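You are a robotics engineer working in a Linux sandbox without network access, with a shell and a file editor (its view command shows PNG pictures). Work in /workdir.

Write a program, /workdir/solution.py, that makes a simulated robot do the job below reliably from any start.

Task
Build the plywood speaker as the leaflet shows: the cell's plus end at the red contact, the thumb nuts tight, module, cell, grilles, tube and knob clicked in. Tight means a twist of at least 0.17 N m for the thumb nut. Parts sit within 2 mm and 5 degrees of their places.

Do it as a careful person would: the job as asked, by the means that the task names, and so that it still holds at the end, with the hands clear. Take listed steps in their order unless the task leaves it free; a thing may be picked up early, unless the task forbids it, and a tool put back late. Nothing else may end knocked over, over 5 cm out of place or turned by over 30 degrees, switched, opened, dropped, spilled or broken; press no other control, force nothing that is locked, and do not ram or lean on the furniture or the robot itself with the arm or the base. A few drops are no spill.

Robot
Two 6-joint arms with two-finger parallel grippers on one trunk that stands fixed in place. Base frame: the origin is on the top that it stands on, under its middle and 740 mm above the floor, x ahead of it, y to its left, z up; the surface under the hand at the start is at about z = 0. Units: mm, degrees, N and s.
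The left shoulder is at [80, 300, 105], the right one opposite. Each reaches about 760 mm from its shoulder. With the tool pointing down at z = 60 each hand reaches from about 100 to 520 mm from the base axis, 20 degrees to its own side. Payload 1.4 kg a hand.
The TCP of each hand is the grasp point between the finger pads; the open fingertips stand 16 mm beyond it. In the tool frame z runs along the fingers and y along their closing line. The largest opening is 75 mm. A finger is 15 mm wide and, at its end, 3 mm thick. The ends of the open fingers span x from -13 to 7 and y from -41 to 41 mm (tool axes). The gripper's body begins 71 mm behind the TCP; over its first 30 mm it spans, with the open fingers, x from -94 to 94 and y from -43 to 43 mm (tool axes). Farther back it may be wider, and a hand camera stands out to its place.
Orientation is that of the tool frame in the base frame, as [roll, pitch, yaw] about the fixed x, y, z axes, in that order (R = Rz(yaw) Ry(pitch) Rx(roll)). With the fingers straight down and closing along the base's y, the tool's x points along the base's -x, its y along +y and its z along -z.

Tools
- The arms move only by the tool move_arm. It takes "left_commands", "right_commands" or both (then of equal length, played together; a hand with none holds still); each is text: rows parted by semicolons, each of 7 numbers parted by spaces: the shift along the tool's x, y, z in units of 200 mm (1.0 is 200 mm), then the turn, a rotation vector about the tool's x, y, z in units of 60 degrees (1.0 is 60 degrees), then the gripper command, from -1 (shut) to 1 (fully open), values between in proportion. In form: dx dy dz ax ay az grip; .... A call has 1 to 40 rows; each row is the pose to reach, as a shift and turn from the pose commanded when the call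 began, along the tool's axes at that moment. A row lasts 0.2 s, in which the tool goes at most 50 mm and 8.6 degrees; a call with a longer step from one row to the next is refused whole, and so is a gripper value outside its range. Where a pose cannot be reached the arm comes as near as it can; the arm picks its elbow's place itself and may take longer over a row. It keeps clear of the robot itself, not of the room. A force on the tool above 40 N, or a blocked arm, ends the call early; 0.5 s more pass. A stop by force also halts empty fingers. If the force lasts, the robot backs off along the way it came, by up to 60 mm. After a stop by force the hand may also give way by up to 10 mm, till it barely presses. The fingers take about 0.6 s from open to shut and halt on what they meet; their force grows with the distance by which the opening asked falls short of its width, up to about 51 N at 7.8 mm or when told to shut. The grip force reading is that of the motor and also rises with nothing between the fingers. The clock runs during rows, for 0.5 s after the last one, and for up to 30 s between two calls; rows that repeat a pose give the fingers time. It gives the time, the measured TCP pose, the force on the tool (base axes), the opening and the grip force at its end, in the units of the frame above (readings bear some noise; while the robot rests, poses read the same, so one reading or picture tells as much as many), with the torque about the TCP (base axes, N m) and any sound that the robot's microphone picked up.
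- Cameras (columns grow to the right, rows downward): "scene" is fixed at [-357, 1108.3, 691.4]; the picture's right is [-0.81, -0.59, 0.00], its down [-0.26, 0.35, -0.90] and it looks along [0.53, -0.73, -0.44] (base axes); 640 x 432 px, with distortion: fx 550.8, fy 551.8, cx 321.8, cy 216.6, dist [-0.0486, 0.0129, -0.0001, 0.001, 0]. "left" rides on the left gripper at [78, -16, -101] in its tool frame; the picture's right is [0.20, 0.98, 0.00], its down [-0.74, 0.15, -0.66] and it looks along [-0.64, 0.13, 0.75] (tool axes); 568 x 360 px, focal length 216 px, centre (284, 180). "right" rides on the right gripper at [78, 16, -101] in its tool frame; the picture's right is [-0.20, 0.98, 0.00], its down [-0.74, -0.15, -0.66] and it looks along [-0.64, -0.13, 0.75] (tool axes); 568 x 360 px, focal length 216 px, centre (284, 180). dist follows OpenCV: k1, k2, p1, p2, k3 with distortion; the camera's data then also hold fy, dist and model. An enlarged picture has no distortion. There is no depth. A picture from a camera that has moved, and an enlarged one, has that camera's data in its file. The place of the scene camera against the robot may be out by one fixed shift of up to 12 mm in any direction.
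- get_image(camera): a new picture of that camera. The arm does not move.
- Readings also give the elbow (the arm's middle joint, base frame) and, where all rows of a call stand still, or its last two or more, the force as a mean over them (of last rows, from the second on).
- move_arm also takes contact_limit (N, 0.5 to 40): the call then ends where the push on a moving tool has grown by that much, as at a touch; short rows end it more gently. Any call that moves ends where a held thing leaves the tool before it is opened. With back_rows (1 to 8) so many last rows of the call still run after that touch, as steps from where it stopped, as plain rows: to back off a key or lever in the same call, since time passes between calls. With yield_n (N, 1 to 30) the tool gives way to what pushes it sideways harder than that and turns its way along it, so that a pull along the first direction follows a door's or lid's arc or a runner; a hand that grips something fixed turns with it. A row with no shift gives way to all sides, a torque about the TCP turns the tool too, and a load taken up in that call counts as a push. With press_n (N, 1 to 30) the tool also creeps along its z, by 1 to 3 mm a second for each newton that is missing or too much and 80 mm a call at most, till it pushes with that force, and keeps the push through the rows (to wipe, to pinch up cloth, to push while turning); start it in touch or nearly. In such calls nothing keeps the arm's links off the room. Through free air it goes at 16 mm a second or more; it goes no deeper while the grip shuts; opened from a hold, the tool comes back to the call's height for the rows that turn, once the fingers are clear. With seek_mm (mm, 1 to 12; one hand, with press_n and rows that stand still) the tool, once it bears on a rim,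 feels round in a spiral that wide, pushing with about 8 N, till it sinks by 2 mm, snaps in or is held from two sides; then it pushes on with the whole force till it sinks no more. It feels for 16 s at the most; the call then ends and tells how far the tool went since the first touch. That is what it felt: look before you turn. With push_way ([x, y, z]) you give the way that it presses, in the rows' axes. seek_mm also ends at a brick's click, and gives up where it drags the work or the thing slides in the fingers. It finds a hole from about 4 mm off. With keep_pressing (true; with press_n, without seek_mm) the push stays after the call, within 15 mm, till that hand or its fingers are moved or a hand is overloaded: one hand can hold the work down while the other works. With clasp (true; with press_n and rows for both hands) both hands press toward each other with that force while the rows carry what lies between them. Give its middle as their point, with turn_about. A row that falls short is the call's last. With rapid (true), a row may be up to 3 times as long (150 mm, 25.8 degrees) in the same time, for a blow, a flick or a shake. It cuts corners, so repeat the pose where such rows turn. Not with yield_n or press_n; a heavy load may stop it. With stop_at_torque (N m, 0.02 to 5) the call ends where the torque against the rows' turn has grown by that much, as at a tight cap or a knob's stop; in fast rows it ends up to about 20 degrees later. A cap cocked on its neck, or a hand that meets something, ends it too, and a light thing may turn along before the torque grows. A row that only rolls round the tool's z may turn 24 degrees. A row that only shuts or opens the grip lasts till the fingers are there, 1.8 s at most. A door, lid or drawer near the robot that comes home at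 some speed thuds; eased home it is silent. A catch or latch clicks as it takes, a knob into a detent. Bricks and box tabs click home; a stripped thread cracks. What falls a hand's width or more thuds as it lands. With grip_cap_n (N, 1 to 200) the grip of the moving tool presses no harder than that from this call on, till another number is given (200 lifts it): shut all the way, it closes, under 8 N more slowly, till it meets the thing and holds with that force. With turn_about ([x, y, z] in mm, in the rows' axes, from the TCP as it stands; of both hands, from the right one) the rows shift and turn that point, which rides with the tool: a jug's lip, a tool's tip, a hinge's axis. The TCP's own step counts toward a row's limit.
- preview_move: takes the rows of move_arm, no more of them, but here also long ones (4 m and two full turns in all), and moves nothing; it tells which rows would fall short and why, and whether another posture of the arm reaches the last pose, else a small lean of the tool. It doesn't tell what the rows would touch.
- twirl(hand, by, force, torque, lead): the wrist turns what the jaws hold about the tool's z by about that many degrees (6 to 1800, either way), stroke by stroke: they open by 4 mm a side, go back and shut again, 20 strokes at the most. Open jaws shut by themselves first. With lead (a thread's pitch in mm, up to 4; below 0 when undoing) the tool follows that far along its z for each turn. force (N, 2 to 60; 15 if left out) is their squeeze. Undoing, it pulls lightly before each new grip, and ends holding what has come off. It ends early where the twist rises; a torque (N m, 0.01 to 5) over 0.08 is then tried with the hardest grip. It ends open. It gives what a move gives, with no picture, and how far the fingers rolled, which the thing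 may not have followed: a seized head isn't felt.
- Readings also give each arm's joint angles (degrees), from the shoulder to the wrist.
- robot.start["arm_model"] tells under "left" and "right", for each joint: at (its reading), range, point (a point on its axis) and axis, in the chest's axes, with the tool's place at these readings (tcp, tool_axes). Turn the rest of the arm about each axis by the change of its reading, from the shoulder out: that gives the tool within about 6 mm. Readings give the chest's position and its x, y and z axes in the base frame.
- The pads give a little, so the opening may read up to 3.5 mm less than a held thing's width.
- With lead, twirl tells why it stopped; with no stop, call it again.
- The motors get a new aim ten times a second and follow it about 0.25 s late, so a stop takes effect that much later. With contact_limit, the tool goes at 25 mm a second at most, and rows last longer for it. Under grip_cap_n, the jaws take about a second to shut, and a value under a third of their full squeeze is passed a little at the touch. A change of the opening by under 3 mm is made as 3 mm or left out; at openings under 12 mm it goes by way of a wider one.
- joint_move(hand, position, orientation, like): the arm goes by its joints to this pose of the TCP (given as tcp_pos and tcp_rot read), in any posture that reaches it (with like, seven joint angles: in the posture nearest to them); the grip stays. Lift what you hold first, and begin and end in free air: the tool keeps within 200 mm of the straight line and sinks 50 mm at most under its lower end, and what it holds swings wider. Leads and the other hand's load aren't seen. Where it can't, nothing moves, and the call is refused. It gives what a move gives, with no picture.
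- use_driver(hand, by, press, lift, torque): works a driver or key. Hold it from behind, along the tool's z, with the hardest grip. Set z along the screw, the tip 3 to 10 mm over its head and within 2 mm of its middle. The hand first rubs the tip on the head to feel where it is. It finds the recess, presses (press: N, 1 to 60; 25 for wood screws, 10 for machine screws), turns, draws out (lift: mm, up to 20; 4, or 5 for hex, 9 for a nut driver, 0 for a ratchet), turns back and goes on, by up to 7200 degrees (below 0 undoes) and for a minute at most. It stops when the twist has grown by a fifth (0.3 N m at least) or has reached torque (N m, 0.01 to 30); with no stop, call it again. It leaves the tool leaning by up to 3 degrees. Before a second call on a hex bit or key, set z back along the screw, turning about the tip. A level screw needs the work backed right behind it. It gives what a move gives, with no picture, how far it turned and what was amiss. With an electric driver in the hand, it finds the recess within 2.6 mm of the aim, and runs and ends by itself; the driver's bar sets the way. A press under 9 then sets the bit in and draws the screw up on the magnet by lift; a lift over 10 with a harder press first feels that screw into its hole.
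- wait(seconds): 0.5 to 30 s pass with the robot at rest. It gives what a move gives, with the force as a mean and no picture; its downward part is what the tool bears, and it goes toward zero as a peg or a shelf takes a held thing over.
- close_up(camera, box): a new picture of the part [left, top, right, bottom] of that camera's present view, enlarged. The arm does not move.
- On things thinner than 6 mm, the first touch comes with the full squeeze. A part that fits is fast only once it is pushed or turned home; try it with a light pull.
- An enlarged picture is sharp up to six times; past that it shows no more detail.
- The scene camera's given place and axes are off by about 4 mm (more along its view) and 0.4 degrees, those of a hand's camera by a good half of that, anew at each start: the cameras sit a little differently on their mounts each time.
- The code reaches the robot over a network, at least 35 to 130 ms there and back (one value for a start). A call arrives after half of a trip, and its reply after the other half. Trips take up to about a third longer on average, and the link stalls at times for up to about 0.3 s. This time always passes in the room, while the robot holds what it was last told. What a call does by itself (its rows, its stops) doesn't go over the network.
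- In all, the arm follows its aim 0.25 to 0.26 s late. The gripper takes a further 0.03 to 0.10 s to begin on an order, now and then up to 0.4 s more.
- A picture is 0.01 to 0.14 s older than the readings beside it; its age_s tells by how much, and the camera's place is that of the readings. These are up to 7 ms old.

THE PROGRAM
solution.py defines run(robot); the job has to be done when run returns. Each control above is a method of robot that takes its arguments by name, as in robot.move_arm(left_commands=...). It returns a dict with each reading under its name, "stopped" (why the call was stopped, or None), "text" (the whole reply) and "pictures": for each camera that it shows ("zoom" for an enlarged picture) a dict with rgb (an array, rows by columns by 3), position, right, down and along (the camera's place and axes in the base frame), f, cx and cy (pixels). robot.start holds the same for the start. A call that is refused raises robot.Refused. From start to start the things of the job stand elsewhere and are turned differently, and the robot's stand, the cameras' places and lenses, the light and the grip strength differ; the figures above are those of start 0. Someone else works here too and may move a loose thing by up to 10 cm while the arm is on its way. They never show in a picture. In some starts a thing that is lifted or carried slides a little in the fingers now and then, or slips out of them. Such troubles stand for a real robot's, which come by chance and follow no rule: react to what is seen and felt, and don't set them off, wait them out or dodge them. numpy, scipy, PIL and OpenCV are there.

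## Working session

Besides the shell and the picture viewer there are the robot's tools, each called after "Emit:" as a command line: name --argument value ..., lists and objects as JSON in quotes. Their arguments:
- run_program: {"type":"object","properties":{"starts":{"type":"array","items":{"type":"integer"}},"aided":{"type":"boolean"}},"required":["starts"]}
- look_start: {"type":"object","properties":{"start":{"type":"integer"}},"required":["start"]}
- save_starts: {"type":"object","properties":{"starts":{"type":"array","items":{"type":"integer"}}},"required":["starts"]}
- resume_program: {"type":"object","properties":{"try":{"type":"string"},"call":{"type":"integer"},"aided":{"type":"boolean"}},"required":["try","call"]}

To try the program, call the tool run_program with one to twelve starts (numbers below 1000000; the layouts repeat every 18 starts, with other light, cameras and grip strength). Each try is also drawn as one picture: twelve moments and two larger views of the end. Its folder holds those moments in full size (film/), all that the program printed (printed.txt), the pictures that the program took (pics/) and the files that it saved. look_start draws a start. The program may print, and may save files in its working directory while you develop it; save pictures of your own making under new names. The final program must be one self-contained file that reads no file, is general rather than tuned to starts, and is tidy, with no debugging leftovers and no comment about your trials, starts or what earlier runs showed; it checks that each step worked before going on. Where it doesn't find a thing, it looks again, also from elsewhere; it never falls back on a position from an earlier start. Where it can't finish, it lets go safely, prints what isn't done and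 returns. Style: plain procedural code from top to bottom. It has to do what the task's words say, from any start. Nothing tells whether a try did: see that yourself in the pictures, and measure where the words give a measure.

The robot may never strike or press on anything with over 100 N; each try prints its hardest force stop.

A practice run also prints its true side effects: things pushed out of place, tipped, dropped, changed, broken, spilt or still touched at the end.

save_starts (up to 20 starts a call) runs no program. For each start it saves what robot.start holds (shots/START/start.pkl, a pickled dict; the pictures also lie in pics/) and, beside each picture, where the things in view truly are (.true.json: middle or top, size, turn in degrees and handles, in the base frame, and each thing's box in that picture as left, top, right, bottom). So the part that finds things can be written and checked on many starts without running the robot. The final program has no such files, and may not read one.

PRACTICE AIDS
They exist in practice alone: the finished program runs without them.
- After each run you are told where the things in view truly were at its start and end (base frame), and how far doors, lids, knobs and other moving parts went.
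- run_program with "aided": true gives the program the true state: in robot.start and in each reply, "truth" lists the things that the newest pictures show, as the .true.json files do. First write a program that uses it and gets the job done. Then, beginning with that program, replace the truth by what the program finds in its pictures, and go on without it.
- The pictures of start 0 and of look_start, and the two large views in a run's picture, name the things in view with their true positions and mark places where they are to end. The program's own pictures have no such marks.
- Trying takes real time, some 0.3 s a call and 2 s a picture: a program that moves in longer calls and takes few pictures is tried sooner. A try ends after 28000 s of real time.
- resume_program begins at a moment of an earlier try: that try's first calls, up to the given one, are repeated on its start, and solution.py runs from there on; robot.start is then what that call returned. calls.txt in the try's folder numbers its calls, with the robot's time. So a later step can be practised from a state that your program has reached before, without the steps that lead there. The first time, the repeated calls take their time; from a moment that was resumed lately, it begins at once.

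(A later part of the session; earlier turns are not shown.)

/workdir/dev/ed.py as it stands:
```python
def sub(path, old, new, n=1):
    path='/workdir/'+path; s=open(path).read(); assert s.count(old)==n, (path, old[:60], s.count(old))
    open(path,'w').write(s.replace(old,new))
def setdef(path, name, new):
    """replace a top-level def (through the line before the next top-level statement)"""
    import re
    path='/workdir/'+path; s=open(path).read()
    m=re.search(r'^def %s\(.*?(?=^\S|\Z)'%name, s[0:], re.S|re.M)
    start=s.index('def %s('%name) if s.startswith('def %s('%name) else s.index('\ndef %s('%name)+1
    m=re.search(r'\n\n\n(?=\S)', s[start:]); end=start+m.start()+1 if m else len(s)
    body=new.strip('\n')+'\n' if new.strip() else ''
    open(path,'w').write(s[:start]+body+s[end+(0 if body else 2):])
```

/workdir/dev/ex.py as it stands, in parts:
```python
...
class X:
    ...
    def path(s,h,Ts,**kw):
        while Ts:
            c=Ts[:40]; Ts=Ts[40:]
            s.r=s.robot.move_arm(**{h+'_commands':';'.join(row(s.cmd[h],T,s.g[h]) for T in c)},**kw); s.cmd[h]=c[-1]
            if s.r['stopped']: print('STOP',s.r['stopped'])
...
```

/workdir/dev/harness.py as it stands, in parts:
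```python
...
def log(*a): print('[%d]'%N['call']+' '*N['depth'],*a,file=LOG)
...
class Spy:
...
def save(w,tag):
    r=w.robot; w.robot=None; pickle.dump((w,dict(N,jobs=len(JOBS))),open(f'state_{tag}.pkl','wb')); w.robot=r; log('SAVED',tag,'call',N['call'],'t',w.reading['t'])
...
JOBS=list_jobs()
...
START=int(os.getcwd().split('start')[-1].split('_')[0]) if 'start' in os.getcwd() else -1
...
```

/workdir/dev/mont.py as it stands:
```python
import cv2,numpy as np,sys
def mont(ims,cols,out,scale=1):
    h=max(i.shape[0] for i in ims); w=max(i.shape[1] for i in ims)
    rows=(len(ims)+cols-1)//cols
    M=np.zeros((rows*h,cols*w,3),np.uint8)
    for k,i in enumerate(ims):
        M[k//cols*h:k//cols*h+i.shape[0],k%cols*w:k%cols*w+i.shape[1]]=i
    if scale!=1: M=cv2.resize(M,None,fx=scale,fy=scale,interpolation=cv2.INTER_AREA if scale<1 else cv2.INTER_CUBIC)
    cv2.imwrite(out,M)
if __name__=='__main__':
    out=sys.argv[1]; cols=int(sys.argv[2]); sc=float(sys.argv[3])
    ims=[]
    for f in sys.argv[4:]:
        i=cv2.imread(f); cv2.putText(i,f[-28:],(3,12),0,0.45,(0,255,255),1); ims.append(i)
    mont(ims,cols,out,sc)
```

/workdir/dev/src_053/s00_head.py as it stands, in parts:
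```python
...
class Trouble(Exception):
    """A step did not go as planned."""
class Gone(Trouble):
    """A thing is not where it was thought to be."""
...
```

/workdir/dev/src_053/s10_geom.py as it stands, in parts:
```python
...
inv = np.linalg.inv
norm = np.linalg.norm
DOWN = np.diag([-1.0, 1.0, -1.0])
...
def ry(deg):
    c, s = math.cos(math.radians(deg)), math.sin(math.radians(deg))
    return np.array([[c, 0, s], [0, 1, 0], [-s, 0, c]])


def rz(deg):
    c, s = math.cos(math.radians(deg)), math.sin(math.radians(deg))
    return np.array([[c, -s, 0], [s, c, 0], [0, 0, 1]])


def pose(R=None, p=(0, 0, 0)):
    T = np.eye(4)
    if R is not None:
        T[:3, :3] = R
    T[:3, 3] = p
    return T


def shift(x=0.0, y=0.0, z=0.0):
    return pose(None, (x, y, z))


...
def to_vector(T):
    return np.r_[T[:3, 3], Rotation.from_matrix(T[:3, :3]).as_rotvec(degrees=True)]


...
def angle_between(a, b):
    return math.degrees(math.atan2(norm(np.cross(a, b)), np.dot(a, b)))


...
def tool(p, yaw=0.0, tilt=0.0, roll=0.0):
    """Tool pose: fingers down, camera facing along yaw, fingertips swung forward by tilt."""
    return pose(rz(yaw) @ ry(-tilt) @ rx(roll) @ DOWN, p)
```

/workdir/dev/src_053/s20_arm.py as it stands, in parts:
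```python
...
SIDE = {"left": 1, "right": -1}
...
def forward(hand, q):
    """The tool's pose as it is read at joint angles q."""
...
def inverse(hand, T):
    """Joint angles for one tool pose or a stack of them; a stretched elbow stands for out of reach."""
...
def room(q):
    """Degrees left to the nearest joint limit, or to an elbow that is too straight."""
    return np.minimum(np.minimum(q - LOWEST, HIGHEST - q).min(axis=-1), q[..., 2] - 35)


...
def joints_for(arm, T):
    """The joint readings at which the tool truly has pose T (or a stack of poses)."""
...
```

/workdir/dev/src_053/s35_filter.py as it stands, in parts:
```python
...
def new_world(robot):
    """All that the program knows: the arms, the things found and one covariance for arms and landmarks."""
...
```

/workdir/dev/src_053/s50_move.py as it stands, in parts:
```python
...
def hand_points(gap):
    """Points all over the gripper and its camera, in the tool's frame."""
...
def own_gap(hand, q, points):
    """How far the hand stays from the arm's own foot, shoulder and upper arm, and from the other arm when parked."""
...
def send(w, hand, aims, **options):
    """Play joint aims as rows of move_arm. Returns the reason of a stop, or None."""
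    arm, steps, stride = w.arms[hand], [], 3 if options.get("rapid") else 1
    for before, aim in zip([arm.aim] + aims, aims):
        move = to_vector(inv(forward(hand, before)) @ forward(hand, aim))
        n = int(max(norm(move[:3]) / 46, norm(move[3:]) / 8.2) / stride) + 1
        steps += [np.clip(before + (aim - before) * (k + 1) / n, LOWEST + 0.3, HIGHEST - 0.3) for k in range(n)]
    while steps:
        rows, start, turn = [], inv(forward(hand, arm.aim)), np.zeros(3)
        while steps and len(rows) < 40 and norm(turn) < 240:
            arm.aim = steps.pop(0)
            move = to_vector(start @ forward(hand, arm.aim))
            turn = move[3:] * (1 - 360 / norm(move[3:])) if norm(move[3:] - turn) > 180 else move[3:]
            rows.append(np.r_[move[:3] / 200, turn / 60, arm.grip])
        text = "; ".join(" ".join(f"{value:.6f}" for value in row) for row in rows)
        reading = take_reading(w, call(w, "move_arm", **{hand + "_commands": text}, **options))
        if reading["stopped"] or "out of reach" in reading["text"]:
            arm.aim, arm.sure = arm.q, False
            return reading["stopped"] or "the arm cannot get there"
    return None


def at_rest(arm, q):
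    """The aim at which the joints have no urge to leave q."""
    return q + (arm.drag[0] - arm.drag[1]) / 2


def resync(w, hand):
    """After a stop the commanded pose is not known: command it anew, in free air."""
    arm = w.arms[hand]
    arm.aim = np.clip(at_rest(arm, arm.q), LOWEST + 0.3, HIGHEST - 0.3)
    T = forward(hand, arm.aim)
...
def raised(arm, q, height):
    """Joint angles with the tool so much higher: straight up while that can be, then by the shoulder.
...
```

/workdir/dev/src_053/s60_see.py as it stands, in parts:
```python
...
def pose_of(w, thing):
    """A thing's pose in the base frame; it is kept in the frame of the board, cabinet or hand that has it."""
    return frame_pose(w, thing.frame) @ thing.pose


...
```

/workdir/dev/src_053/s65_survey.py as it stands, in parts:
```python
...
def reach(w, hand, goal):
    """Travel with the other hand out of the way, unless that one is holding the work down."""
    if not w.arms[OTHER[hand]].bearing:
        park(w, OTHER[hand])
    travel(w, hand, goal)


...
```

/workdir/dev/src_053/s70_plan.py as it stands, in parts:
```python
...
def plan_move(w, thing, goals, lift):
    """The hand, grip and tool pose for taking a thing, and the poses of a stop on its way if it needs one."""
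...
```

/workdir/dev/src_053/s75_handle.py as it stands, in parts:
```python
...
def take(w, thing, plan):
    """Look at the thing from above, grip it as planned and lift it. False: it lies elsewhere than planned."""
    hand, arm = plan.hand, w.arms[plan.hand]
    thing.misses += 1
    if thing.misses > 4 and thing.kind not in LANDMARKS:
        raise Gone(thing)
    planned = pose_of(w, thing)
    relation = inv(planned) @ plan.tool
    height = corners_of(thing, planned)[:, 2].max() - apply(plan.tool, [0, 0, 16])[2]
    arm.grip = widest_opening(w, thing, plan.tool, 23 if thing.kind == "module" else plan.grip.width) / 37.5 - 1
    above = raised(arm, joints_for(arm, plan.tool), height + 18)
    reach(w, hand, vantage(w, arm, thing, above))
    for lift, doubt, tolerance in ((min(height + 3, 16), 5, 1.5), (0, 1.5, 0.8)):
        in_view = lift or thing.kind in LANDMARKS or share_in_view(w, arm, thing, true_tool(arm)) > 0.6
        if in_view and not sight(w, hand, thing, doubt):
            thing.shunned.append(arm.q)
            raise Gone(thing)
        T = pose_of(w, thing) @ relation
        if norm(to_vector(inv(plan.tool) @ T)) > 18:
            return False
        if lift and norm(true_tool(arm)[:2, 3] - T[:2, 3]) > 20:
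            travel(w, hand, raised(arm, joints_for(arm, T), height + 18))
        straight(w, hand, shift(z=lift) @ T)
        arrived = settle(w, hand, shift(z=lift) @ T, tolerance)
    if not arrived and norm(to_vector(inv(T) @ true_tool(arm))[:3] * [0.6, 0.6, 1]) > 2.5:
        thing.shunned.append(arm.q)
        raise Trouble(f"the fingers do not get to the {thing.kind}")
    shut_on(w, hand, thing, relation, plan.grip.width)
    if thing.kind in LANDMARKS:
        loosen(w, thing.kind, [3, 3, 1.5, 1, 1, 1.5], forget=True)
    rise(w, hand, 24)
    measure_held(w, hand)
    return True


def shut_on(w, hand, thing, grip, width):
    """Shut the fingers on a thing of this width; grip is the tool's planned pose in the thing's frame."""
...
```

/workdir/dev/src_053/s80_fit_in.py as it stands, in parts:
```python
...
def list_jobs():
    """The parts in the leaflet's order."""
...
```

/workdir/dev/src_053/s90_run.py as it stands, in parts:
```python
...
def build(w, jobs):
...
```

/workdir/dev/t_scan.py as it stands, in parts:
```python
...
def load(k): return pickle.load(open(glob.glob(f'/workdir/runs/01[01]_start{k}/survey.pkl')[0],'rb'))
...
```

```bash
cd /workdir; export OMP_NUM_THREADS=1; cat > dev/t_alt.py <<'E'
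import sys,pickle,time; sys.path.insert(0,'/workdir/dev')
import lib
from lib import *
def show(w,thing,task,n=6):
    for k in range(n):
        t=time.time()
        try: p=plan_move(w,thing,[w.marks['cabinet'].pose@task.seat],task.entry+4)
        except Exception as e: print('fail',e); break
        q=joints_for(w.arms[p.hand],p.tool)
        print(k,p.hand,'cost %.1f'%p.cost,np.round(q),'own %.1f'%own_gap(p.hand,q,hand_points(p.grip.width+4)),'w',p.grip.width,'gc %.1f'%p.grip.cost,'lean %.0f'%angle_between(p.tool[:3,2],[0,0,-1]),'stop',p.stops is not None,'%.1fs'%(time.time()-t))
        thing.shunned+= [q,q,q]
for run in ('052_start127/state_09','042_start55/state_00','041_start37/state_00'):
    w,n=pickle.load(open(f'runs/{run}.pkl','rb'))
    for t in w.things: t.__dict__.setdefault('shunned',[])
    cell=[t for t in w.things if t.kind=='cell'][0]; print(run,np.round(pose_of(w,cell)[:3,3]))
    show(w,cell,list_jobs()[0],4)
w,n=pickle.load(open(f'runs/041_start38/state_06.pkl','rb'))
for t in w.things:
    if t.kind=='nut' and not t.done:
        print(np.round(pose_of(w,t)[:3,3])); show(w,t,list_jobs()[6],3)
E
python3 dev/t_alt.py
```

```text
052_start127/state_09 [139. 278.  21.]
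0 left cost 31.9 [ 25.  -3. 137.  70.  80. -47.] own 13.8 w 18 gc 2.4 lean 26 stop True 25.2s
1 left cost 49.9 [ 25.  -3. 137.  70.  80. -47.] own 13.8 w 18 gc 2.4 lean 26 stop True 21.7s
2 left cost 67.9 [ 25.  -3. 137.  70.  80. -47.] own 13.8 w 18 gc 2.4 lean 26 stop True 20.8s
3 left cost 85.9 [ 25.  -3. 137.  70.  80. -47.] own 13.8 w 18 gc 2.4 lean 26 stop True 26.0s
042_start55/state_00 [138. 279.  21.]
0 left cost 32.6 [ 35. -15. 142.  65.  87. -34.] own 6.8 w 18 gc 2.4 lean 13 stop True 11.2s
1 left cost 50.6 [ 35. -15. 142.  65.  87. -34.] own 6.8 w 18 gc 2.4 lean 13 stop True 16.1s
2 left cost 68.6 [ 35. -15. 142.  65.  87. -34.] own 6.8 w 18 gc 2.4 lean 13 stop True 14.1s
3 left cost 86.6 [ 35. -15. 142.  65.  87. -34.] own 6.8 w 18 gc 2.4 lean 13 stop True 13.9s
041_start37/state_00 [138. 279.  21.]
0 left cost 40.9 [ 26.  -0. 138.  72.  85. -46.] own 3.0 w 18 gc 0.8 lean 29 stop True 14.3s
1 left cost 58.9 [ 26.  -0. 138.  72.  85. -46.] own 3.0 w 18 gc 0.8 lean 29 stop True 13.8s
2 left cost 76.9 [ 26.  -0. 138.  72.  85. -46.] own 3.0 w 18 gc 0.8 lean 29 stop True 14.5s
3 left cost 94.9 [ 26.  -0. 138.  72.  85. -46.] own 3.0 w 18 gc 0.8 lean 29 stop True 15.3s
[ 140. -233.   26.]
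0 right cost 10.6 [ 26.  -8. 139.  63.  85.  15.] own 16.4 w 21.6 gc 0.8 lean 15 stop False 0.5s
1 right cost 15.6 [  7.   4. 137.  67.  77.  23.] own 19.7 w 21.6 gc 1.5 lean 30 stop False 3.1s
2 right cost 25.7 [ 63. -13. 142.  63.  96. -27.] own 4.7 w 21.6 gc 0.8 lean 15 stop False 2.9s
[ 195. -235.   26.]
0 right cost 9.5 [ 26. -30. 147.  50.  98.  34.] own 27.4 w 21.6 gc 0.8 lean 15 stop False 0.5s
1 right cost 9.6 [ 25. -30. 147.  51.  78. -45.] own 18.4 w 21.6 gc 0.8 lean 15 stop False 0.6s
2 right cost 9.7 [ 26. -28. 146.  55. 102.  64.] own 19.4 w 21.6 gc 0.8 lean 15 stop False 0.4s
```

```bash
cd /workdir; python3 - <<'E'
import sys; sys.path.insert(0,'dev')
from ed import sub,setdef
sub('src/s50_move.py','''            arm.aim, arm.sure = arm.q, False
            return reading["stopped"] or "the arm cannot get there"
    return None
''','''            arm.aim, arm.sure = arm.q, False
            return reading["stopped"] or fallen_short(w, hand, aims[-1])
    return None


def fallen_short(w, hand, goal):
    """Rows that graze the room which the robot keeps round itself do no harm if the tool ends near its goal."""
    off = to_vector(inv(forward(hand, goal)) @ forward(hand, w.arms[hand].q))
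    try:
        resync(w, hand)
    except w.robot.Refused:
        return "the arm is too near the robot"
    return None if norm(off[:3]) < 10 and norm(off[3:]) < 5 else "the arm cannot get there"
''')
sub('src/s75_handle.py','''    planned = pose_of(w, thing)
    relation = inv(planned) @ plan.tool
''','''    shunned, thing.shunned = thing.shunned, thing.shunned + [joints_for(arm, plan.tool)]
    planned = pose_of(w, thing)
    relation = inv(planned) @ plan.tool
''')
sub('src/s75_handle.py','''            thing.shunned.append(arm.q)
            raise Gone(thing)
        T = pose_of(w, thing) @ relation
        if norm(to_vector(inv(plan.tool) @ T)) > 18:
            return False
''','''            raise Gone(thing)
        T = pose_of(w, thing) @ relation
        if norm(to_vector(inv(plan.tool) @ T)) > 18:
            thing.shunned = shunned
            return False
''')
sub('src/s75_handle.py','''        thing.shunned.append(arm.q)
        raise Trouble(f"the fingers do not get to the {thing.kind}")
    shut_on(w, hand, thing, relation, plan.grip.width)
''','''        raise Trouble(f"the fingers do not get to the {thing.kind}")
    thing.shunned = shunned
    shut_on(w, hand, thing, relation, plan.grip.width)
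''')
sub('src/s75_handle.py','''    """Look at the thing from above, grip it as planned and lift it. False: it lies elsewhere than planned."""''',
'''    """Look at the thing from above, grip it as planned and lift it. False: it lies elsewhere than planned.

    A posture in which the fingers fail to get round the thing is shunned from then on."""''')
E
sed -n 60,140p dev/harness.py; cat dev/wrap.sh; cat src/s00_head.py; grep -n "def call" -A22 src/*.py | cut -d- -f3-
```

```text
    T=inv(w.marks['cabinet'].pose)@pose_of(w,thing); return f(T[:3,3]-seat[:3,3],2)+f(seat[:3,:3]@to_vector(inv(seat)@T)[3:])
def snap(w,hand,pts,tag,margin=14):
    p=zoom_on(w,hand,pts,margin); N['pic']+=1; cv2.imwrite('dbg/%03d_%s.jpg'%(N['pic'],tag),draw(p,[]),[1,90]); log('snap',N['pic'],tag)
for nm in ('sink','push','shake'):
    if hasattr(lib,nm): spy(nm,lambda r,w,h,*a,nm=nm:log(nm,f([x for x in a if np.ndim(x)==0]),tl(w,h),'F',f(w.reading[h+'_ft_force']),'clicks',w.clicks))
spy('watch',lambda r,w,t,seat,*a:log('watch',rel(w,t,seat)))
spy('lower_in',lambda r,*a:log('lower_in',r))
spy('twist_on',lambda r,w,h:N.setdefault('tw',[]).append('%.2f/%.2f'%(r,w.reading[h+'_moment'][2])))
spy('tighten',lambda r,w,h,n:log('tighten %.2f'%r,' '.join(N.pop('tw',[])),'cab',f(w.marks['cabinet'].pose[:3,3]),'%.1f'%heading(w.marks['cabinet'].pose[:3,0])))
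spy('regrip',lambda r,w,h,n,*a:log('regrip nut',f(n.pose[:3,3]),'q6 %.0f'%w.arms[h].q[5],'wall %.0f'%(time.time()-T0),'hold',f(w.reading[OTHER[h]+'_ft_force'],0),'t %.0f'%w.reading['t']))
_settle=lib.settle; _send=lib.send
def send(w,h,aims,**k):
    r=_send(w,h,aims,**k)
    if 'trace' in N: N['trace'].append(w.arms[h].q.copy())
    return r
lib.send=send
def settle(w,h,T,tol,*a):
    N['trace']=[w.arms[h].q.copy()]
    try: r=_settle(w,h,T,tol,*a)
    finally: tr=N.pop('trace')
    if not r and norm(true_tool(w.arms[h])[:3,3]-T[:3,3])>2.5: g=joints_for(w.arms[h],T); log('TRACE goal',f(g,0),' '.join(f(q-g) for q in tr[:8]))
    return r
lib.settle=settle
def truth(w,names=None):
    tr=w.robot.get_image(camera='scene').get('truth')
    if tr is None: return
    for t in (tr if isinstance(tr,list) else tr.get('things',[])):
        if names is None or any(n in str(t.get('name','')) for n in names): log('TRUTH',t['name'],t['centre'],t['yaw'],t['tilt'],t['foot_top_z'])

JOBS=list_jobs()
def _print(*a):
    log('PRINT',*a); N.get('mute') or print('[%d]'%N['call'],str(' '.join(map(str,a)))[:90])
    if isinstance(a[-1],Exception) and not isinstance(a[-1],Trouble): log('PRINT CRASH',traceback.format_exc())
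lib.print=_print
_install=lib.install
def install(w,task):
    if not hasattr(task,'began'): task.began=1; save(w,'%02d'%(15-len(JOBS))); log('=====',task.kind,'t=%.0f'%w.reading['t'],'wall %.0f'%(time.time()-T0))
    _install(w,task)
    if task.kind!='panel': log('FINAL',task.kind,rel(w,task.thing,task.seat@pose(rz(heading((inv(task.seat)@inv(w.marks['cabinet'].pose)@pose_of(w,task.thing))[:3,0])))))
lib.install=install; T0=time.time()
_survey=lib.survey
def survey(w):
    _study=lib.study_views
    def study(w,views): r=w.robot; w.robot=None; pickle.dump((w,views),open('views.pkl','wb')); w.robot=r; _study(w,views)
    lib.study_views=study; _survey(w); lib.study_views=_study; things(w); save(w,'survey')
lib.survey=survey
spy('find_small',lambda t,w,k,n:log('FOUND',k,f(pose_of(w,t)[:3,3]),'tilt %.0f merit %.2f'%(angle_between(pose_of(w,t)[:3,2],[0,0,1]),t.merit)))
spy('find_large',lambda t,w,k:log('FOUND',k,f(w.marks[k].pose[:3,3]),'%.1f'%heading(w.marks[k].pose[:3,0])))
START=int(os.getcwd().split('start')[-1].split('_')[0]) if 'start' in os.getcwd() else -1
spy('held_fast',lambda r,w,h:log('held_fast',r,tl(w,h)))
spy('press_on',lambda r,w,t:log('PRESSED',t.kind,'clicked',clicked(w,t)))
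def go(robot,state=None,nuts=True,nopush=()):
    if not nuts: lib.screw_down=lambda w,t:None
    if START in nopush:
        _ph=lib.push_home; lib.push_home=lambda w,h,t,*a:_ph(w,h,t,*a) if w.arms[h].held is None or a or not t.press else None
    w=load(robot,state) if state else new_world(Spy(robot))
    try: lib.build(w,JOBS)
    except Exception: log('PRINT CRASH',traceback.format_exc()); raise
    finally: log('END t=%.0f wall %.0f cpu %.0f'%(w.reading['t'],time.time()-T0,time.process_time())); save(w,'end')
#!/bin/bash
# usage: wrap.sh 'ARGS for go(robot, ...)' ['extra python before']
printf "import sys; sys.path.insert(0,'/workdir/dev')\nfrom harness import *\n%s\ndef run(robot): go(robot%s)\n" "$2" "$1" > /workdir/solution.py
"""Builds the plywood speaker, part by part, guided by the hand cameras."""
import copy
import itertools
import math
from types import SimpleNamespace

import cv2
import numpy as np
from scipy.spatial import ConvexHull
from scipy.spatial.transform import Rotation


class Trouble(Exception):
    """A step did not go as planned."""


class Gone(Trouble):
    """A thing is not where it was thought to be."""

    def __init__(self, thing):
        super().__init__(f"the {thing.kind} is not where it was")
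        self.thing = thing
src/s35_filter.py:22:def call(w, control, **arguments):
    """Use one of the robot's controls, and count the clicks that are heard, less the parts that pop out."""
    try:
        reply = getattr(w.robot, control)(**arguments)
    except w.robot.Refused as refusal:
        for arm in w.arms.values():
            arm.aim, arm.sure = arm.q, False
        raise Trouble(f"{control} was refused: {refusal}") from refusal
    heard = reply["text"].partition("heard:")[2].partition("\n")[0]
    w.clicks += heard.count("snap") + heard.count("click") - heard.count("pop")
    return reply


def take_reading(w, reading):
    """Note the joints; the part of an arm's error that no model explains changes as the arm moves."""
    w.reading = reading
    for hand, arm in w.arms.items():
        q = inverse(hand, read_pose(reading, hand))
        kept = math.exp(-np.maximum(np.abs(q - arm.q) - 0.1, 0).sum() / 25)
        arm.play = np.clip(arm.play + (q - arm.q) / BACKLASH, -1, 1)
        arm.q, arm.gap = q, reading[hand + "_finger_gap"]
        stray = np.arange(100)[SLOTS[hand]][STRAY]
        arm.errors[STRAY] *= kept
```

```bash
cd /workdir; python3 - <<'E'
import sys; sys.path.insert(0,'dev')
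from ed import sub,setdef
sub('src/s50_move.py','''    except w.robot.Refused:
        return "the arm is too near the robot"
''','''    except Trouble as refusal:
        return str(refusal)
''')
E
cat > dev/near.py <<'E'
from harness import *
import harness
def probe(w,hand,n=260):
    """ask the robot which poses near its foot it allows"""
    rng=np.random.default_rng(START); arm=w.arms[hand]; out=[]; s=SIDE[hand]
    reach(w,hand,joints_for(arm,tool((215,290*s,110),0)))
    while len(out)<n:
        p=np.array([rng.uniform(125,175),s*rng.uniform(215,350),rng.uniform(25,70)])
        T=pose(rz(rng.uniform(0,360))@ry(rng.uniform(0,35))@rz(rng.uniform(0,360)),p)@pose(DOWN)
        q=inverse(hand,T)
        if room(q)<3: continue
        g=own_gap(hand,q,hand_points(25))
        if not -14<g<16: continue
        rows=[]
        for U in (forward(hand,raised(arm,q,0))@shift(z=0),):
            m=to_vector(inv(forward(hand,arm.aim))@U); rows.append(np.r_[m[:3]/200,m[3:]/60,25/37.5-1])
        try: t=w.robot.r.preview_move(**{hand+'_commands':'; '.join(' '.join('%.6f'%v for v in r) for r in rows)})['text']
        except Exception as e: t='REFUSED '+str(e)
        out.append((q,g,t))
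    pickle.dump(out,open(f'probe_{hand}.pkl','wb'))
def near(robot):
    keep=[j for j in JOBS if j.kind in('cell','panel','nut')]; JOBS[:]=keep
    lib.screw_down=lambda w,t:None
    w=new_world(Spy(robot))
    try:
        lib.build(w,JOBS)
        if START in(145,146): probe(w,'left' if START==145 else 'right')
    except Exception: log('PRINT CRASH',traceback.format_exc()); raise
    finally: log('END t=%.0f wall %.0f'%(w.reading['t'],time.time()-T0)); save(w,'end')
E
cat > solution.py <<'E'
import sys; sys.path.insert(0,'/workdir/dev')
from near import *
N['mute']=1
def run(robot): near(robot)
E
cd /tmp && python3 -c "
import sys; sys.path.insert(0,'/workdir/dev')
from near import *
print(tool((215,290,110),0), pose(DOWN))"; cd /workdir
```

```text
[[ -1.   0.   0. 215.]
 [  0.   1.   0. 290.]
 [  0.   0.  -1. 110.]
 [  0.   0.   0.   1.]] [[-1.  0.  0.  0.]
 [ 0.  1.  0.  0.]
 [ 0.  0. -1.  0.]
 [ 0.  0.  0.  1.]]
```

Emit:
run_program --starts '[145,146,163,164]'

```text
start 145: the program ran to its end; ended at 696 s after 745 calls; force stops 0; side effects: none; picture: runs/054_start145/film.png
truly, at the start (base frame, mm): speaker cabinet middle [210.0, -27.0, 49.0], turned -90.0 degrees; speaker front panel middle [360.0, -27.0, 24.0], turned -90.0 degrees; partition middle [290.0, 173.0, 34.0], turned -90.0 degrees; loudspeaker driver middle [398.0, 173.0, 28.0], turned -90.0 degrees; partition middle [290.0, 233.0, 34.0], turned -90.0 degrees; loudspeaker driver middle [438.0, 286.0, 28.0], turned -133.0 degrees; amplifier module middle [180.0, 178.0, 39.0], turned -90.0 degrees; rechargeable cell middle [143.0, 279.0, 20.0], turned 110.0 degrees; thumb nut middle [178.0, -190.0, 19.0], turned 67.0 degrees; thumb nut middle [230.0, -227.0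, 19.0], turned -90.0 degrees; thumb nut middle [146.0, -265.0, 19.0], turned 126.0 degrees; thumb nut middle [212.0, -279.0, 19.0], turned -180.0 degrees; grille middle [390.0, -232.0, 16.0], turned -90.0 degrees; grille middle [416.0, -345.0, 16.0], turned 65.0 degrees; bass tube middle [300.0, -232.0, 26.0], turned -90.0 degrees; round knob middle [300.0, -302.0, 19.0], turned -90.0 degrees
truly, at the end (base frame, mm): speaker cabinet middle [186.0, 4.0, 49.0], turned -90.0 degrees; speaker front panel middle [187.0, 4.0, 74.0], turned -90.0 degrees; partition middle [290.0, 173.0, 34.0], turned -90.0 degrees; loudspeaker driver middle [398.0, 173.0, 28.0], turned -90.0 degrees; partition middle [290.0, 233.0, 34.0], turned -90.0 degrees; loudspeaker driver middle [438.0, 286.0, 28.0], turned -133.0 degrees; amplifier module middle [180.0, 178.0, 39.0], turned -90.0 degrees; rechargeable cell middle [208.0, 4.0, 36.0], turned -90.0 degrees; thumb nut middle [147.0, 127.0, 88.0], turned 37.0 degrees; thumb nut middle [227.0, 127.0, 88.0], turned -20.0 degrees; thumb nut middle [146.0, -119.0, 88.0], turned 85.0 degrees; thumb nut middle [226.0, -119.0, 88.0], turned -123.0 degrees; grille middle [390.0, -232.0, 16.0], turned -90.0 degrees; grille middle [416.0, -345.0, 16.0], turned 65.0 degrees; bass tube middle [300.0, -232.0, 26.0], turned -90.0 degrees; round knob middle [300.0, -302.0, 19.0], turned -90.0 degrees

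start 146: the program ran to its end; ended at 700 s after 717 calls; force stops 0; side effects: none; picture: runs/054_start146/film.png
truly, at the start (base frame, mm): speaker cabinet middle [210.0, 23.0, 49.0], turned -90.0 degrees; speaker front panel middle [360.0, 23.0, 24.0], turned -90.0 degrees; partition middle [290.0, 223.0, 34.0], turned -90.0 degrees; loudspeaker driver middle [398.0, 223.0, 28.0], turned -90.0 degrees; partition middle [290.0, 283.0, 34.0], turned -90.0 degrees; loudspeaker driver middle [405.0, 419.0, 20.0], turned -179.0 degrees; amplifier module middle [180.0, 228.0, 39.0], turned -90.0 degrees; rechargeable cell middle [180.0, 318.0, 22.0], turned -90.0 degrees; thumb nut middle [148.0, -193.0, 19.0], turned 126.0 degrees; thumb nut middle [226.0, -154.0, 19.0], turned -113.0 degrees; thumb nut middle [144.0, -236.0, 19.0], turned -80.0 degrees; thumb nut middle [199.0, -236.0, 19.0], turned 50.0 degrees; grille middle [390.0, -182.0, 16.0], turned -90.0 degrees; grille middle [371.0, -270.0, 16.0], turned -171.0 degrees; bass tube middle [319.0, -207.0, 26.0], turned 2.0 degrees; round knob middle [300.0, -252.0, 19.0], turned -90.0 degrees
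truly, at the end (base frame, mm): speaker cabinet middle [190.0, 14.0, 49.0], turned -90.0 degrees; speaker front panel middle [190.0, 14.0, 74.0], turned -90.0 degrees; partition middle [290.0, 223.0, 34.0], turned -90.0 degrees; loudspeaker driver middle [398.0, 223.0, 28.0], turned -90.0 degrees; partition middle [290.0, 283.0, 34.0], turned -90.0 degrees; loudspeaker driver middle [405.0, 419.0, 20.0], turned -179.0 degrees; amplifier module middle [180.0, 228.0, 39.0], turned -90.0 degrees; rechargeable cell middle [212.0, 14.0, 36.0], turned -90.0 degrees; thumb nut middle [231.0, 137.0, 88.0], turned 36.0 degrees; thumb nut middle [151.0, 137.0, 88.0], turned 108.0 degrees; thumb nut middle [150.0, -109.0, 88.0], turned -131.0 degrees; thumb nut middle [230.0, -109.0, 88.0], turned 99.0 degrees; grille middle [390.0, -182.0, 16.0], turned -90.0 degrees; grille middle [371.0, -270.0, 16.0], turned -171.0 degrees; bass tube middle [319.0, -207.0, 26.0], turned 2.0 degrees; round knob middle [300.0, -252.0, 19.0], turned -90.0 degrees

start 163: the program ran to its end; ended at 607 s after 440 calls; force stops 0; side effects: none; picture: runs/054_start163/film.png
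truly, at the start (base frame, mm): speaker cabinet middle [210.0, -27.0, 49.0], turned -90.0 degrees; speaker front panel middle [360.0, -27.0, 24.0], turned -90.0 degrees; partition middle [290.0, 173.0, 34.0], turned -90.0 degrees; loudspeaker driver middle [398.0, 173.0, 28.0], turned -90.0 degrees; partition middle [290.0, 233.0, 34.0], turned -90.0 degrees; loudspeaker driver middle [438.0, 286.0, 28.0], turned -133.0 degrees; amplifier module middle [180.0, 178.0, 39.0], turned -90.0 degrees; rechargeable cell middle [143.0, 279.0, 20.0], turned 110.0 degrees; thumb nut middle [178.0, -190.0, 19.0], turned 67.0 degrees; thumb nut middle [230.0, -227.0, 19.0], turned -90.0 degrees; thumb nut middle [146.0, -265.0, 19.0], turned 126.0 degrees; thumb nut middle [212.0, -279.0, 19.0], turned -180.0 degrees; grille middle [390.0, -232.0, 16.0], turned -90.0 degrees; grille middle [416.0, -345.0, 16.0], turned 65.0 degrees; bass tube middle [300.0, -232.0, 26.0], turned -90.0 degrees; round knob middle [300.0, -302.0, 19.0], turned -90.0 degrees
truly, at the end (base frame, mm): speaker cabinet middle [189.0, 8.0, 49.0], turned -90.0 degrees; speaker front panel middle [188.0, 7.0, 74.0], turned -90.0 degrees; partition middle [290.0, 173.0, 34.0], turned -90.0 degrees; loudspeaker driver middle [398.0, 173.0, 28.0], turned -90.0 degrees; partition middle [290.0, 233.0, 34.0], turned -90.0 degrees; loudspeaker driver middle [438.0, 286.0, 28.0], turned -133.0 degrees; amplifier module middle [180.0, 178.0, 39.0], turned -90.0 degrees; rechargeable cell middle [211.0, 8.0, 37.0], turned -90.0 degrees; thumb nut middle [149.0, 131.0, 88.0], turned 36.0 degrees; thumb nut middle [229.0, 131.0, 88.0], turned -18.0 degrees; thumb nut middle [149.0, -115.0, 88.0], turned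 87.0 degrees; thumb nut middle [229.0, -115.0, 88.0], turned -109.0 degrees; grille middle [390.0, -232.0, 16.0], turned -90.0 degrees; grille middle [416.0, -345.0, 16.0], turned 65.0 degrees; bass tube middle [300.0, -232.0, 26.0], turned -90.0 degrees; round knob middle [300.0, -302.0, 19.0], turned -90.0 degrees

start 164: the program ran to its end; ended at 718 s after 481 calls; force stops 0; side effects: none; picture: runs/054_start164/film.png
truly, at the start (base frame, mm): speaker cabinet middle [210.0, 23.0, 49.0], turned -90.0 degrees; speaker front panel middle [360.0, 23.0, 24.0], turned -90.0 degrees; partition middle [290.0, 223.0, 34.0], turned -90.0 degrees; loudspeaker driver middle [398.0, 223.0, 28.0], turned -90.0 degrees; partition middle [290.0, 283.0, 34.0], turned -90.0 degrees; loudspeaker driver middle [405.0, 419.0, 20.0], turned -179.0 degrees; amplifier module middle [180.0, 228.0, 39.0], turned -90.0 degrees; rechargeable cell middle [180.0, 318.0, 22.0], turned -90.0 degrees; thumb nut middle [148.0, -193.0, 19.0], turned 126.0 degrees; thumb nut middle [226.0, -154.0, 19.0], turned -113.0 degrees; thumb nut middle [144.0, -236.0, 19.0], turned -80.0 degrees; thumb nut middle [199.0, -236.0, 19.0], turned 50.0 degrees; grille middle [390.0, -182.0, 16.0], turned -90.0 degrees; grille middle [371.0, -270.0, 16.0], turned -171.0 degrees; bass tube middle [319.0, -207.0, 26.0], turned 2.0 degrees; round knob middle [300.0, -252.0, 19.0], turned -90.0 degrees
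truly, at the end (base frame, mm): speaker cabinet middle [187.0, 15.0, 49.0], turned -90.0 degrees; speaker front panel middle [187.0, 15.0, 74.0], turned -90.0 degrees; partition middle [290.0, 223.0, 34.0], turned -90.0 degrees; loudspeaker driver middle [398.0, 223.0, 28.0], turned -90.0 degrees; partition middle [290.0, 283.0, 34.0], turned -90.0 degrees; loudspeaker driver middle [405.0, 419.0, 20.0], turned -179.0 degrees; amplifier module middle [180.0, 228.0, 39.0], turned -90.0 degrees; thumb nut middle [228.0, 138.0, 88.0], turned 47.0 degrees; thumb nut middle [148.0, 138.0, 88.0], turned -112.0 degrees; thumb nut middle [146.0, -108.0, 88.0], turned -131.0 degrees; thumb nut middle [226.0, -108.0, 88.0], turned 108.0 degrees; grille middle [390.0, -182.0, 16.0], turned -90.0 degrees; grille middle [371.0, -270.0, 16.0], turned -171.0 degrees; bass tube middle [319.0, -207.0, 26.0], turned 2.0 degrees; round knob middle [300.0, -252.0, 19.0], turned -90.0 degrees; teal t-shirt middle [244.0, 537.0, 36.0], its own corners (two of the hem, then the upper outer ends) [[189.0, 492.0, 1.0], [226.0, 608.0, 1.0], [167.0, 537.0, 4.0], [268.0, 457.0, 1.0]], the middle of its top edge [203.0, 457.0, 22.0], 14% lying open
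```

```bash
cd /workdir; for s in 145 146 163 164; do echo "== $s"; grep "PLAN\|PRINT\| ! \|settle False" runs/054_start$s/log.txt | grep -v "in its place\|heard" | sed 's/hand out of reach, approached as far as the arm can//' | cut -c1-190; done; python3 - <<'E'
import pickle,re,collections
for run,h in(('145','left'),('146','right')):
    o=pickle.load(open(f'runs/054_start{run}/probe_{h}.pkl','rb'))
    c=collections.Counter(re.sub(r'[-\d.]+','#',t) for q,g,t in o)
    for k,v in c.most_common(5): print(v,k[:420].replace('\n','|'))
E
```

```text
== 145
[125] PLAN cabinet (206 -25 70) left cost 0.3 lean 0 stop None t=144
[149] PLAN cell (138 279 21) left cost 32.3 lean 13 stop (255 290 21) t=194
[156]    ! move_arm None ["left : row 2 (row 2: the arm would meet the robot's body; short by 10.0 mm and 1.0 degrees)"] 
[157] PRINT trouble: the arm cannot get there
[159] PLAN cell (138 282 21) left cost 39.3 lean 26 stop (255 290 21) t=226
[186] PLAN cell (253 292 21) left cost 5.5 lean 19 stop None t=275
[206] settle False tol 0.8 (-1.2 0.1 0.6) (0.0 0.4 -0.0)
[245] PLAN panel (357 -25 26) left cost 1.5 lean 1 stop None t=357
[283] PLAN nut (176 -189 26) right cost 7.9 lean 0 stop None t=406
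[314] settle False tol 0.45 (-0.2 0.0 1.3) (0.2 -0.3 1.5)
[333] PLAN nut (227 -225 26) right cost 8.2 lean 15 stop None t=466
[360] settle False tol 0.45 (-0.2 -1.2 -6.2) (-1.2 0.3 -0.9)
[387] PLAN nut (143 -262 26) right cost 14.3 lean 30 stop None t=527
[443] PLAN nut (211 -278 26) right cost 2.9 lean 0 stop None t=614
== 146
[148] PLAN cabinet (211 26 71) right cost 0.3 lean 0 stop None t=190
[172] PLAN cell (183 322 21) left cost 5.1 lean 15 stop None t=245
[221] PLAN panel (361 25 26) left cost 1.6 lean 1 stop None t=311
[264] PLAN nut (225 -150 26) right cost 10.1 lean 15 stop None t=373
[302] PLAN nut (147 -189 26) left cost 8.8 lean 0 stop None t=427
[321]    ! move_arm None ["left : row 3 (row 3: the arm would meet the robot's body; short by 4.0 mm and 0.0 degrees)"] 
[323]     ! move_arm None ["left : row 1 (row 1: the arm would meet the robot's body; short by 12.0 mm and 1.0 degrees)"] 
[325]     ! move_arm None ["left : row 1 (row 1: the arm would meet the robot's body; short by 16.0 mm and 1.0 degrees)"] 
[327]     ! move_arm None ["left : row 1 (row 1: the arm would meet the robot's body; short by 17.0 mm and 1.0 degrees)"] 
[329]     ! move_arm None ["left : row 1 (row 1: the arm would meet the robot's body; short by 18.0 mm and 1.0 degrees)"] 
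[331]     ! move_arm None ["left : row 1 (row 1: the arm would meet the robot's body; short by 17.0 mm and 1.0 degrees)"] 
[332] PRINT trouble: the arm cannot get there
[334] PLAN nut (147 -189 26) right cost 10.4 lean 15 stop None t=494
[365] settle False tol 0.45 (0.4 -0.2 -0.6) (0.0 0.1 -1.1)
[377] PLAN nut (143 -231 26) right cost 8.6 lean 15 stop None t=571
[421] PLAN nut (198 -232 26) right cost 3.0 lean 0 stop None t=621
== 163
[125] PLAN cabinet (205 -25 70) left cost 0.3 lean 0 stop None t=142
[146] PLAN cell (138 279 21) left cost 31.8 lean 13 stop (255 290 21) t=188
[153]    ! move_arm None ["left : row 2 (row 2: the arm would meet the robot's body; short by 10.0 mm and 0.0 degrees)"] 
[154] PRINT trouble: the arm cannot get there
[156] PLAN cell (137 282 21) left cost 37.5 lean 30 stop (345 291 21) t=218
[170] settle False tol 0.8 (-1.7 1.1 1.8) (0.3 1.0 -0.2)
[184] PLAN cell (342 291 21) left cost 4.7 lean 15 stop None t=270
[223] PLAN panel (356 -25 26) left cost 1.4 lean 1 stop None t=327
[265] PLAN nut (175 -189 26) right cost 7.9 lean 0 stop None t=377
[293] settle False tol 0.45 (0.7 -0.3 -1.0) (0.2 -0.1 0.9)
[317] PLAN nut (226 -225 26) right cost 8.4 lean 15 stop None t=442
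[348] PLAN nut (142 -262 26) right cost 14.5 lean 30 stop None t=479
[372] settle False tol 0.45 (0.2 -0.3 -0.2) (-0.2 -0.4 -0.4)
[396] PLAN nut (210 -278 26) right cost 3.1 lean 0 stop None t=555
== 164
[66] PLAN cabinet (211 26 71) right cost 0.3 lean 0 stop None t=84
[86] PLAN cell (185 321 21) left cost 5.0 lean 15 stop None t=126
[125] PLAN panel (361 24 26) left cost 1.6 lean 1 stop None t=183
[169] PLAN nut (226 -151 26) right cost 10.1 lean 15 stop None t=248
[195] settle False tol 0.45 (0.0 0.5 0.2) (-0.5 -0.4 1.8)
[211] PRINT trouble: the nut is not where it was
[313] PLAN nut (147 -189 26) left cost 8.8 lean 0 stop None t=446
[319]    ! move_arm stopped in row 5 (right hand): the arm was blocked; the commanded pose is now the measured one [] 
[319] PRINT trouble: stopped in row 5 (right hand): the arm was blocked; the commanded pose is now the measured one
[322] PLAN nut (147 -190 26) right cost 10.1 lean 15 stop None t=505
[358] settle False tol 0.45 (-0.3 0.6 2.5) (0.4 -0.2 0.8)
[372] settle False tol 0.45 (-0.1 -0.8 -0.4) (0.5 -0.3 1.8)
[386] settle False tol 0.45 (0.0 -0.2 0.0) (0.7 -0.4 2.9)
[395] settle False tol 0.45 (-0.0 -0.4 -0.6) (0.7 -0.4 4.5)
[407] PLAN nut (144 -230 26) right cost 8.6 lean 15 stop None t=624
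[443] PLAN nut (198 -232 26) right cost 2.9 lean 0 stop None t=667
142 left hand would fall short: row # (row #: the arm would meet the robot's body; short by # mm and # degrees; no clear posture reaches the last pose from here; it does with the tool turned by [#, #, #] degrees about the base axes)
80 every row is in reach
37 left hand would fall short: row # (row #: the arm would meet the robot's body; short by # mm and # degrees; no clear posture reaches the last pose from here)
1 left hand would fall short: row # (row #: the arm would meet the robot's body; short by # mm and # degrees; another posture of the arm reaches the last pose)
147 every row is in reach
92 right hand would fall short: row # (row #: the arm would meet the robot's body; short by # mm and # degrees; no clear posture reaches the last pose from here; it does with the tool turned by [#, #, #] degrees about the base axes)
16 right hand would fall short: row # (row #: the arm would meet the robot's body; short by # mm and # degrees; no clear posture reaches the last pose from here)
5 right hand would fall short: row # (row #: the arm would meet the robot's body; short by # mm and # degrees; another posture of the arm reaches the last pose)
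```

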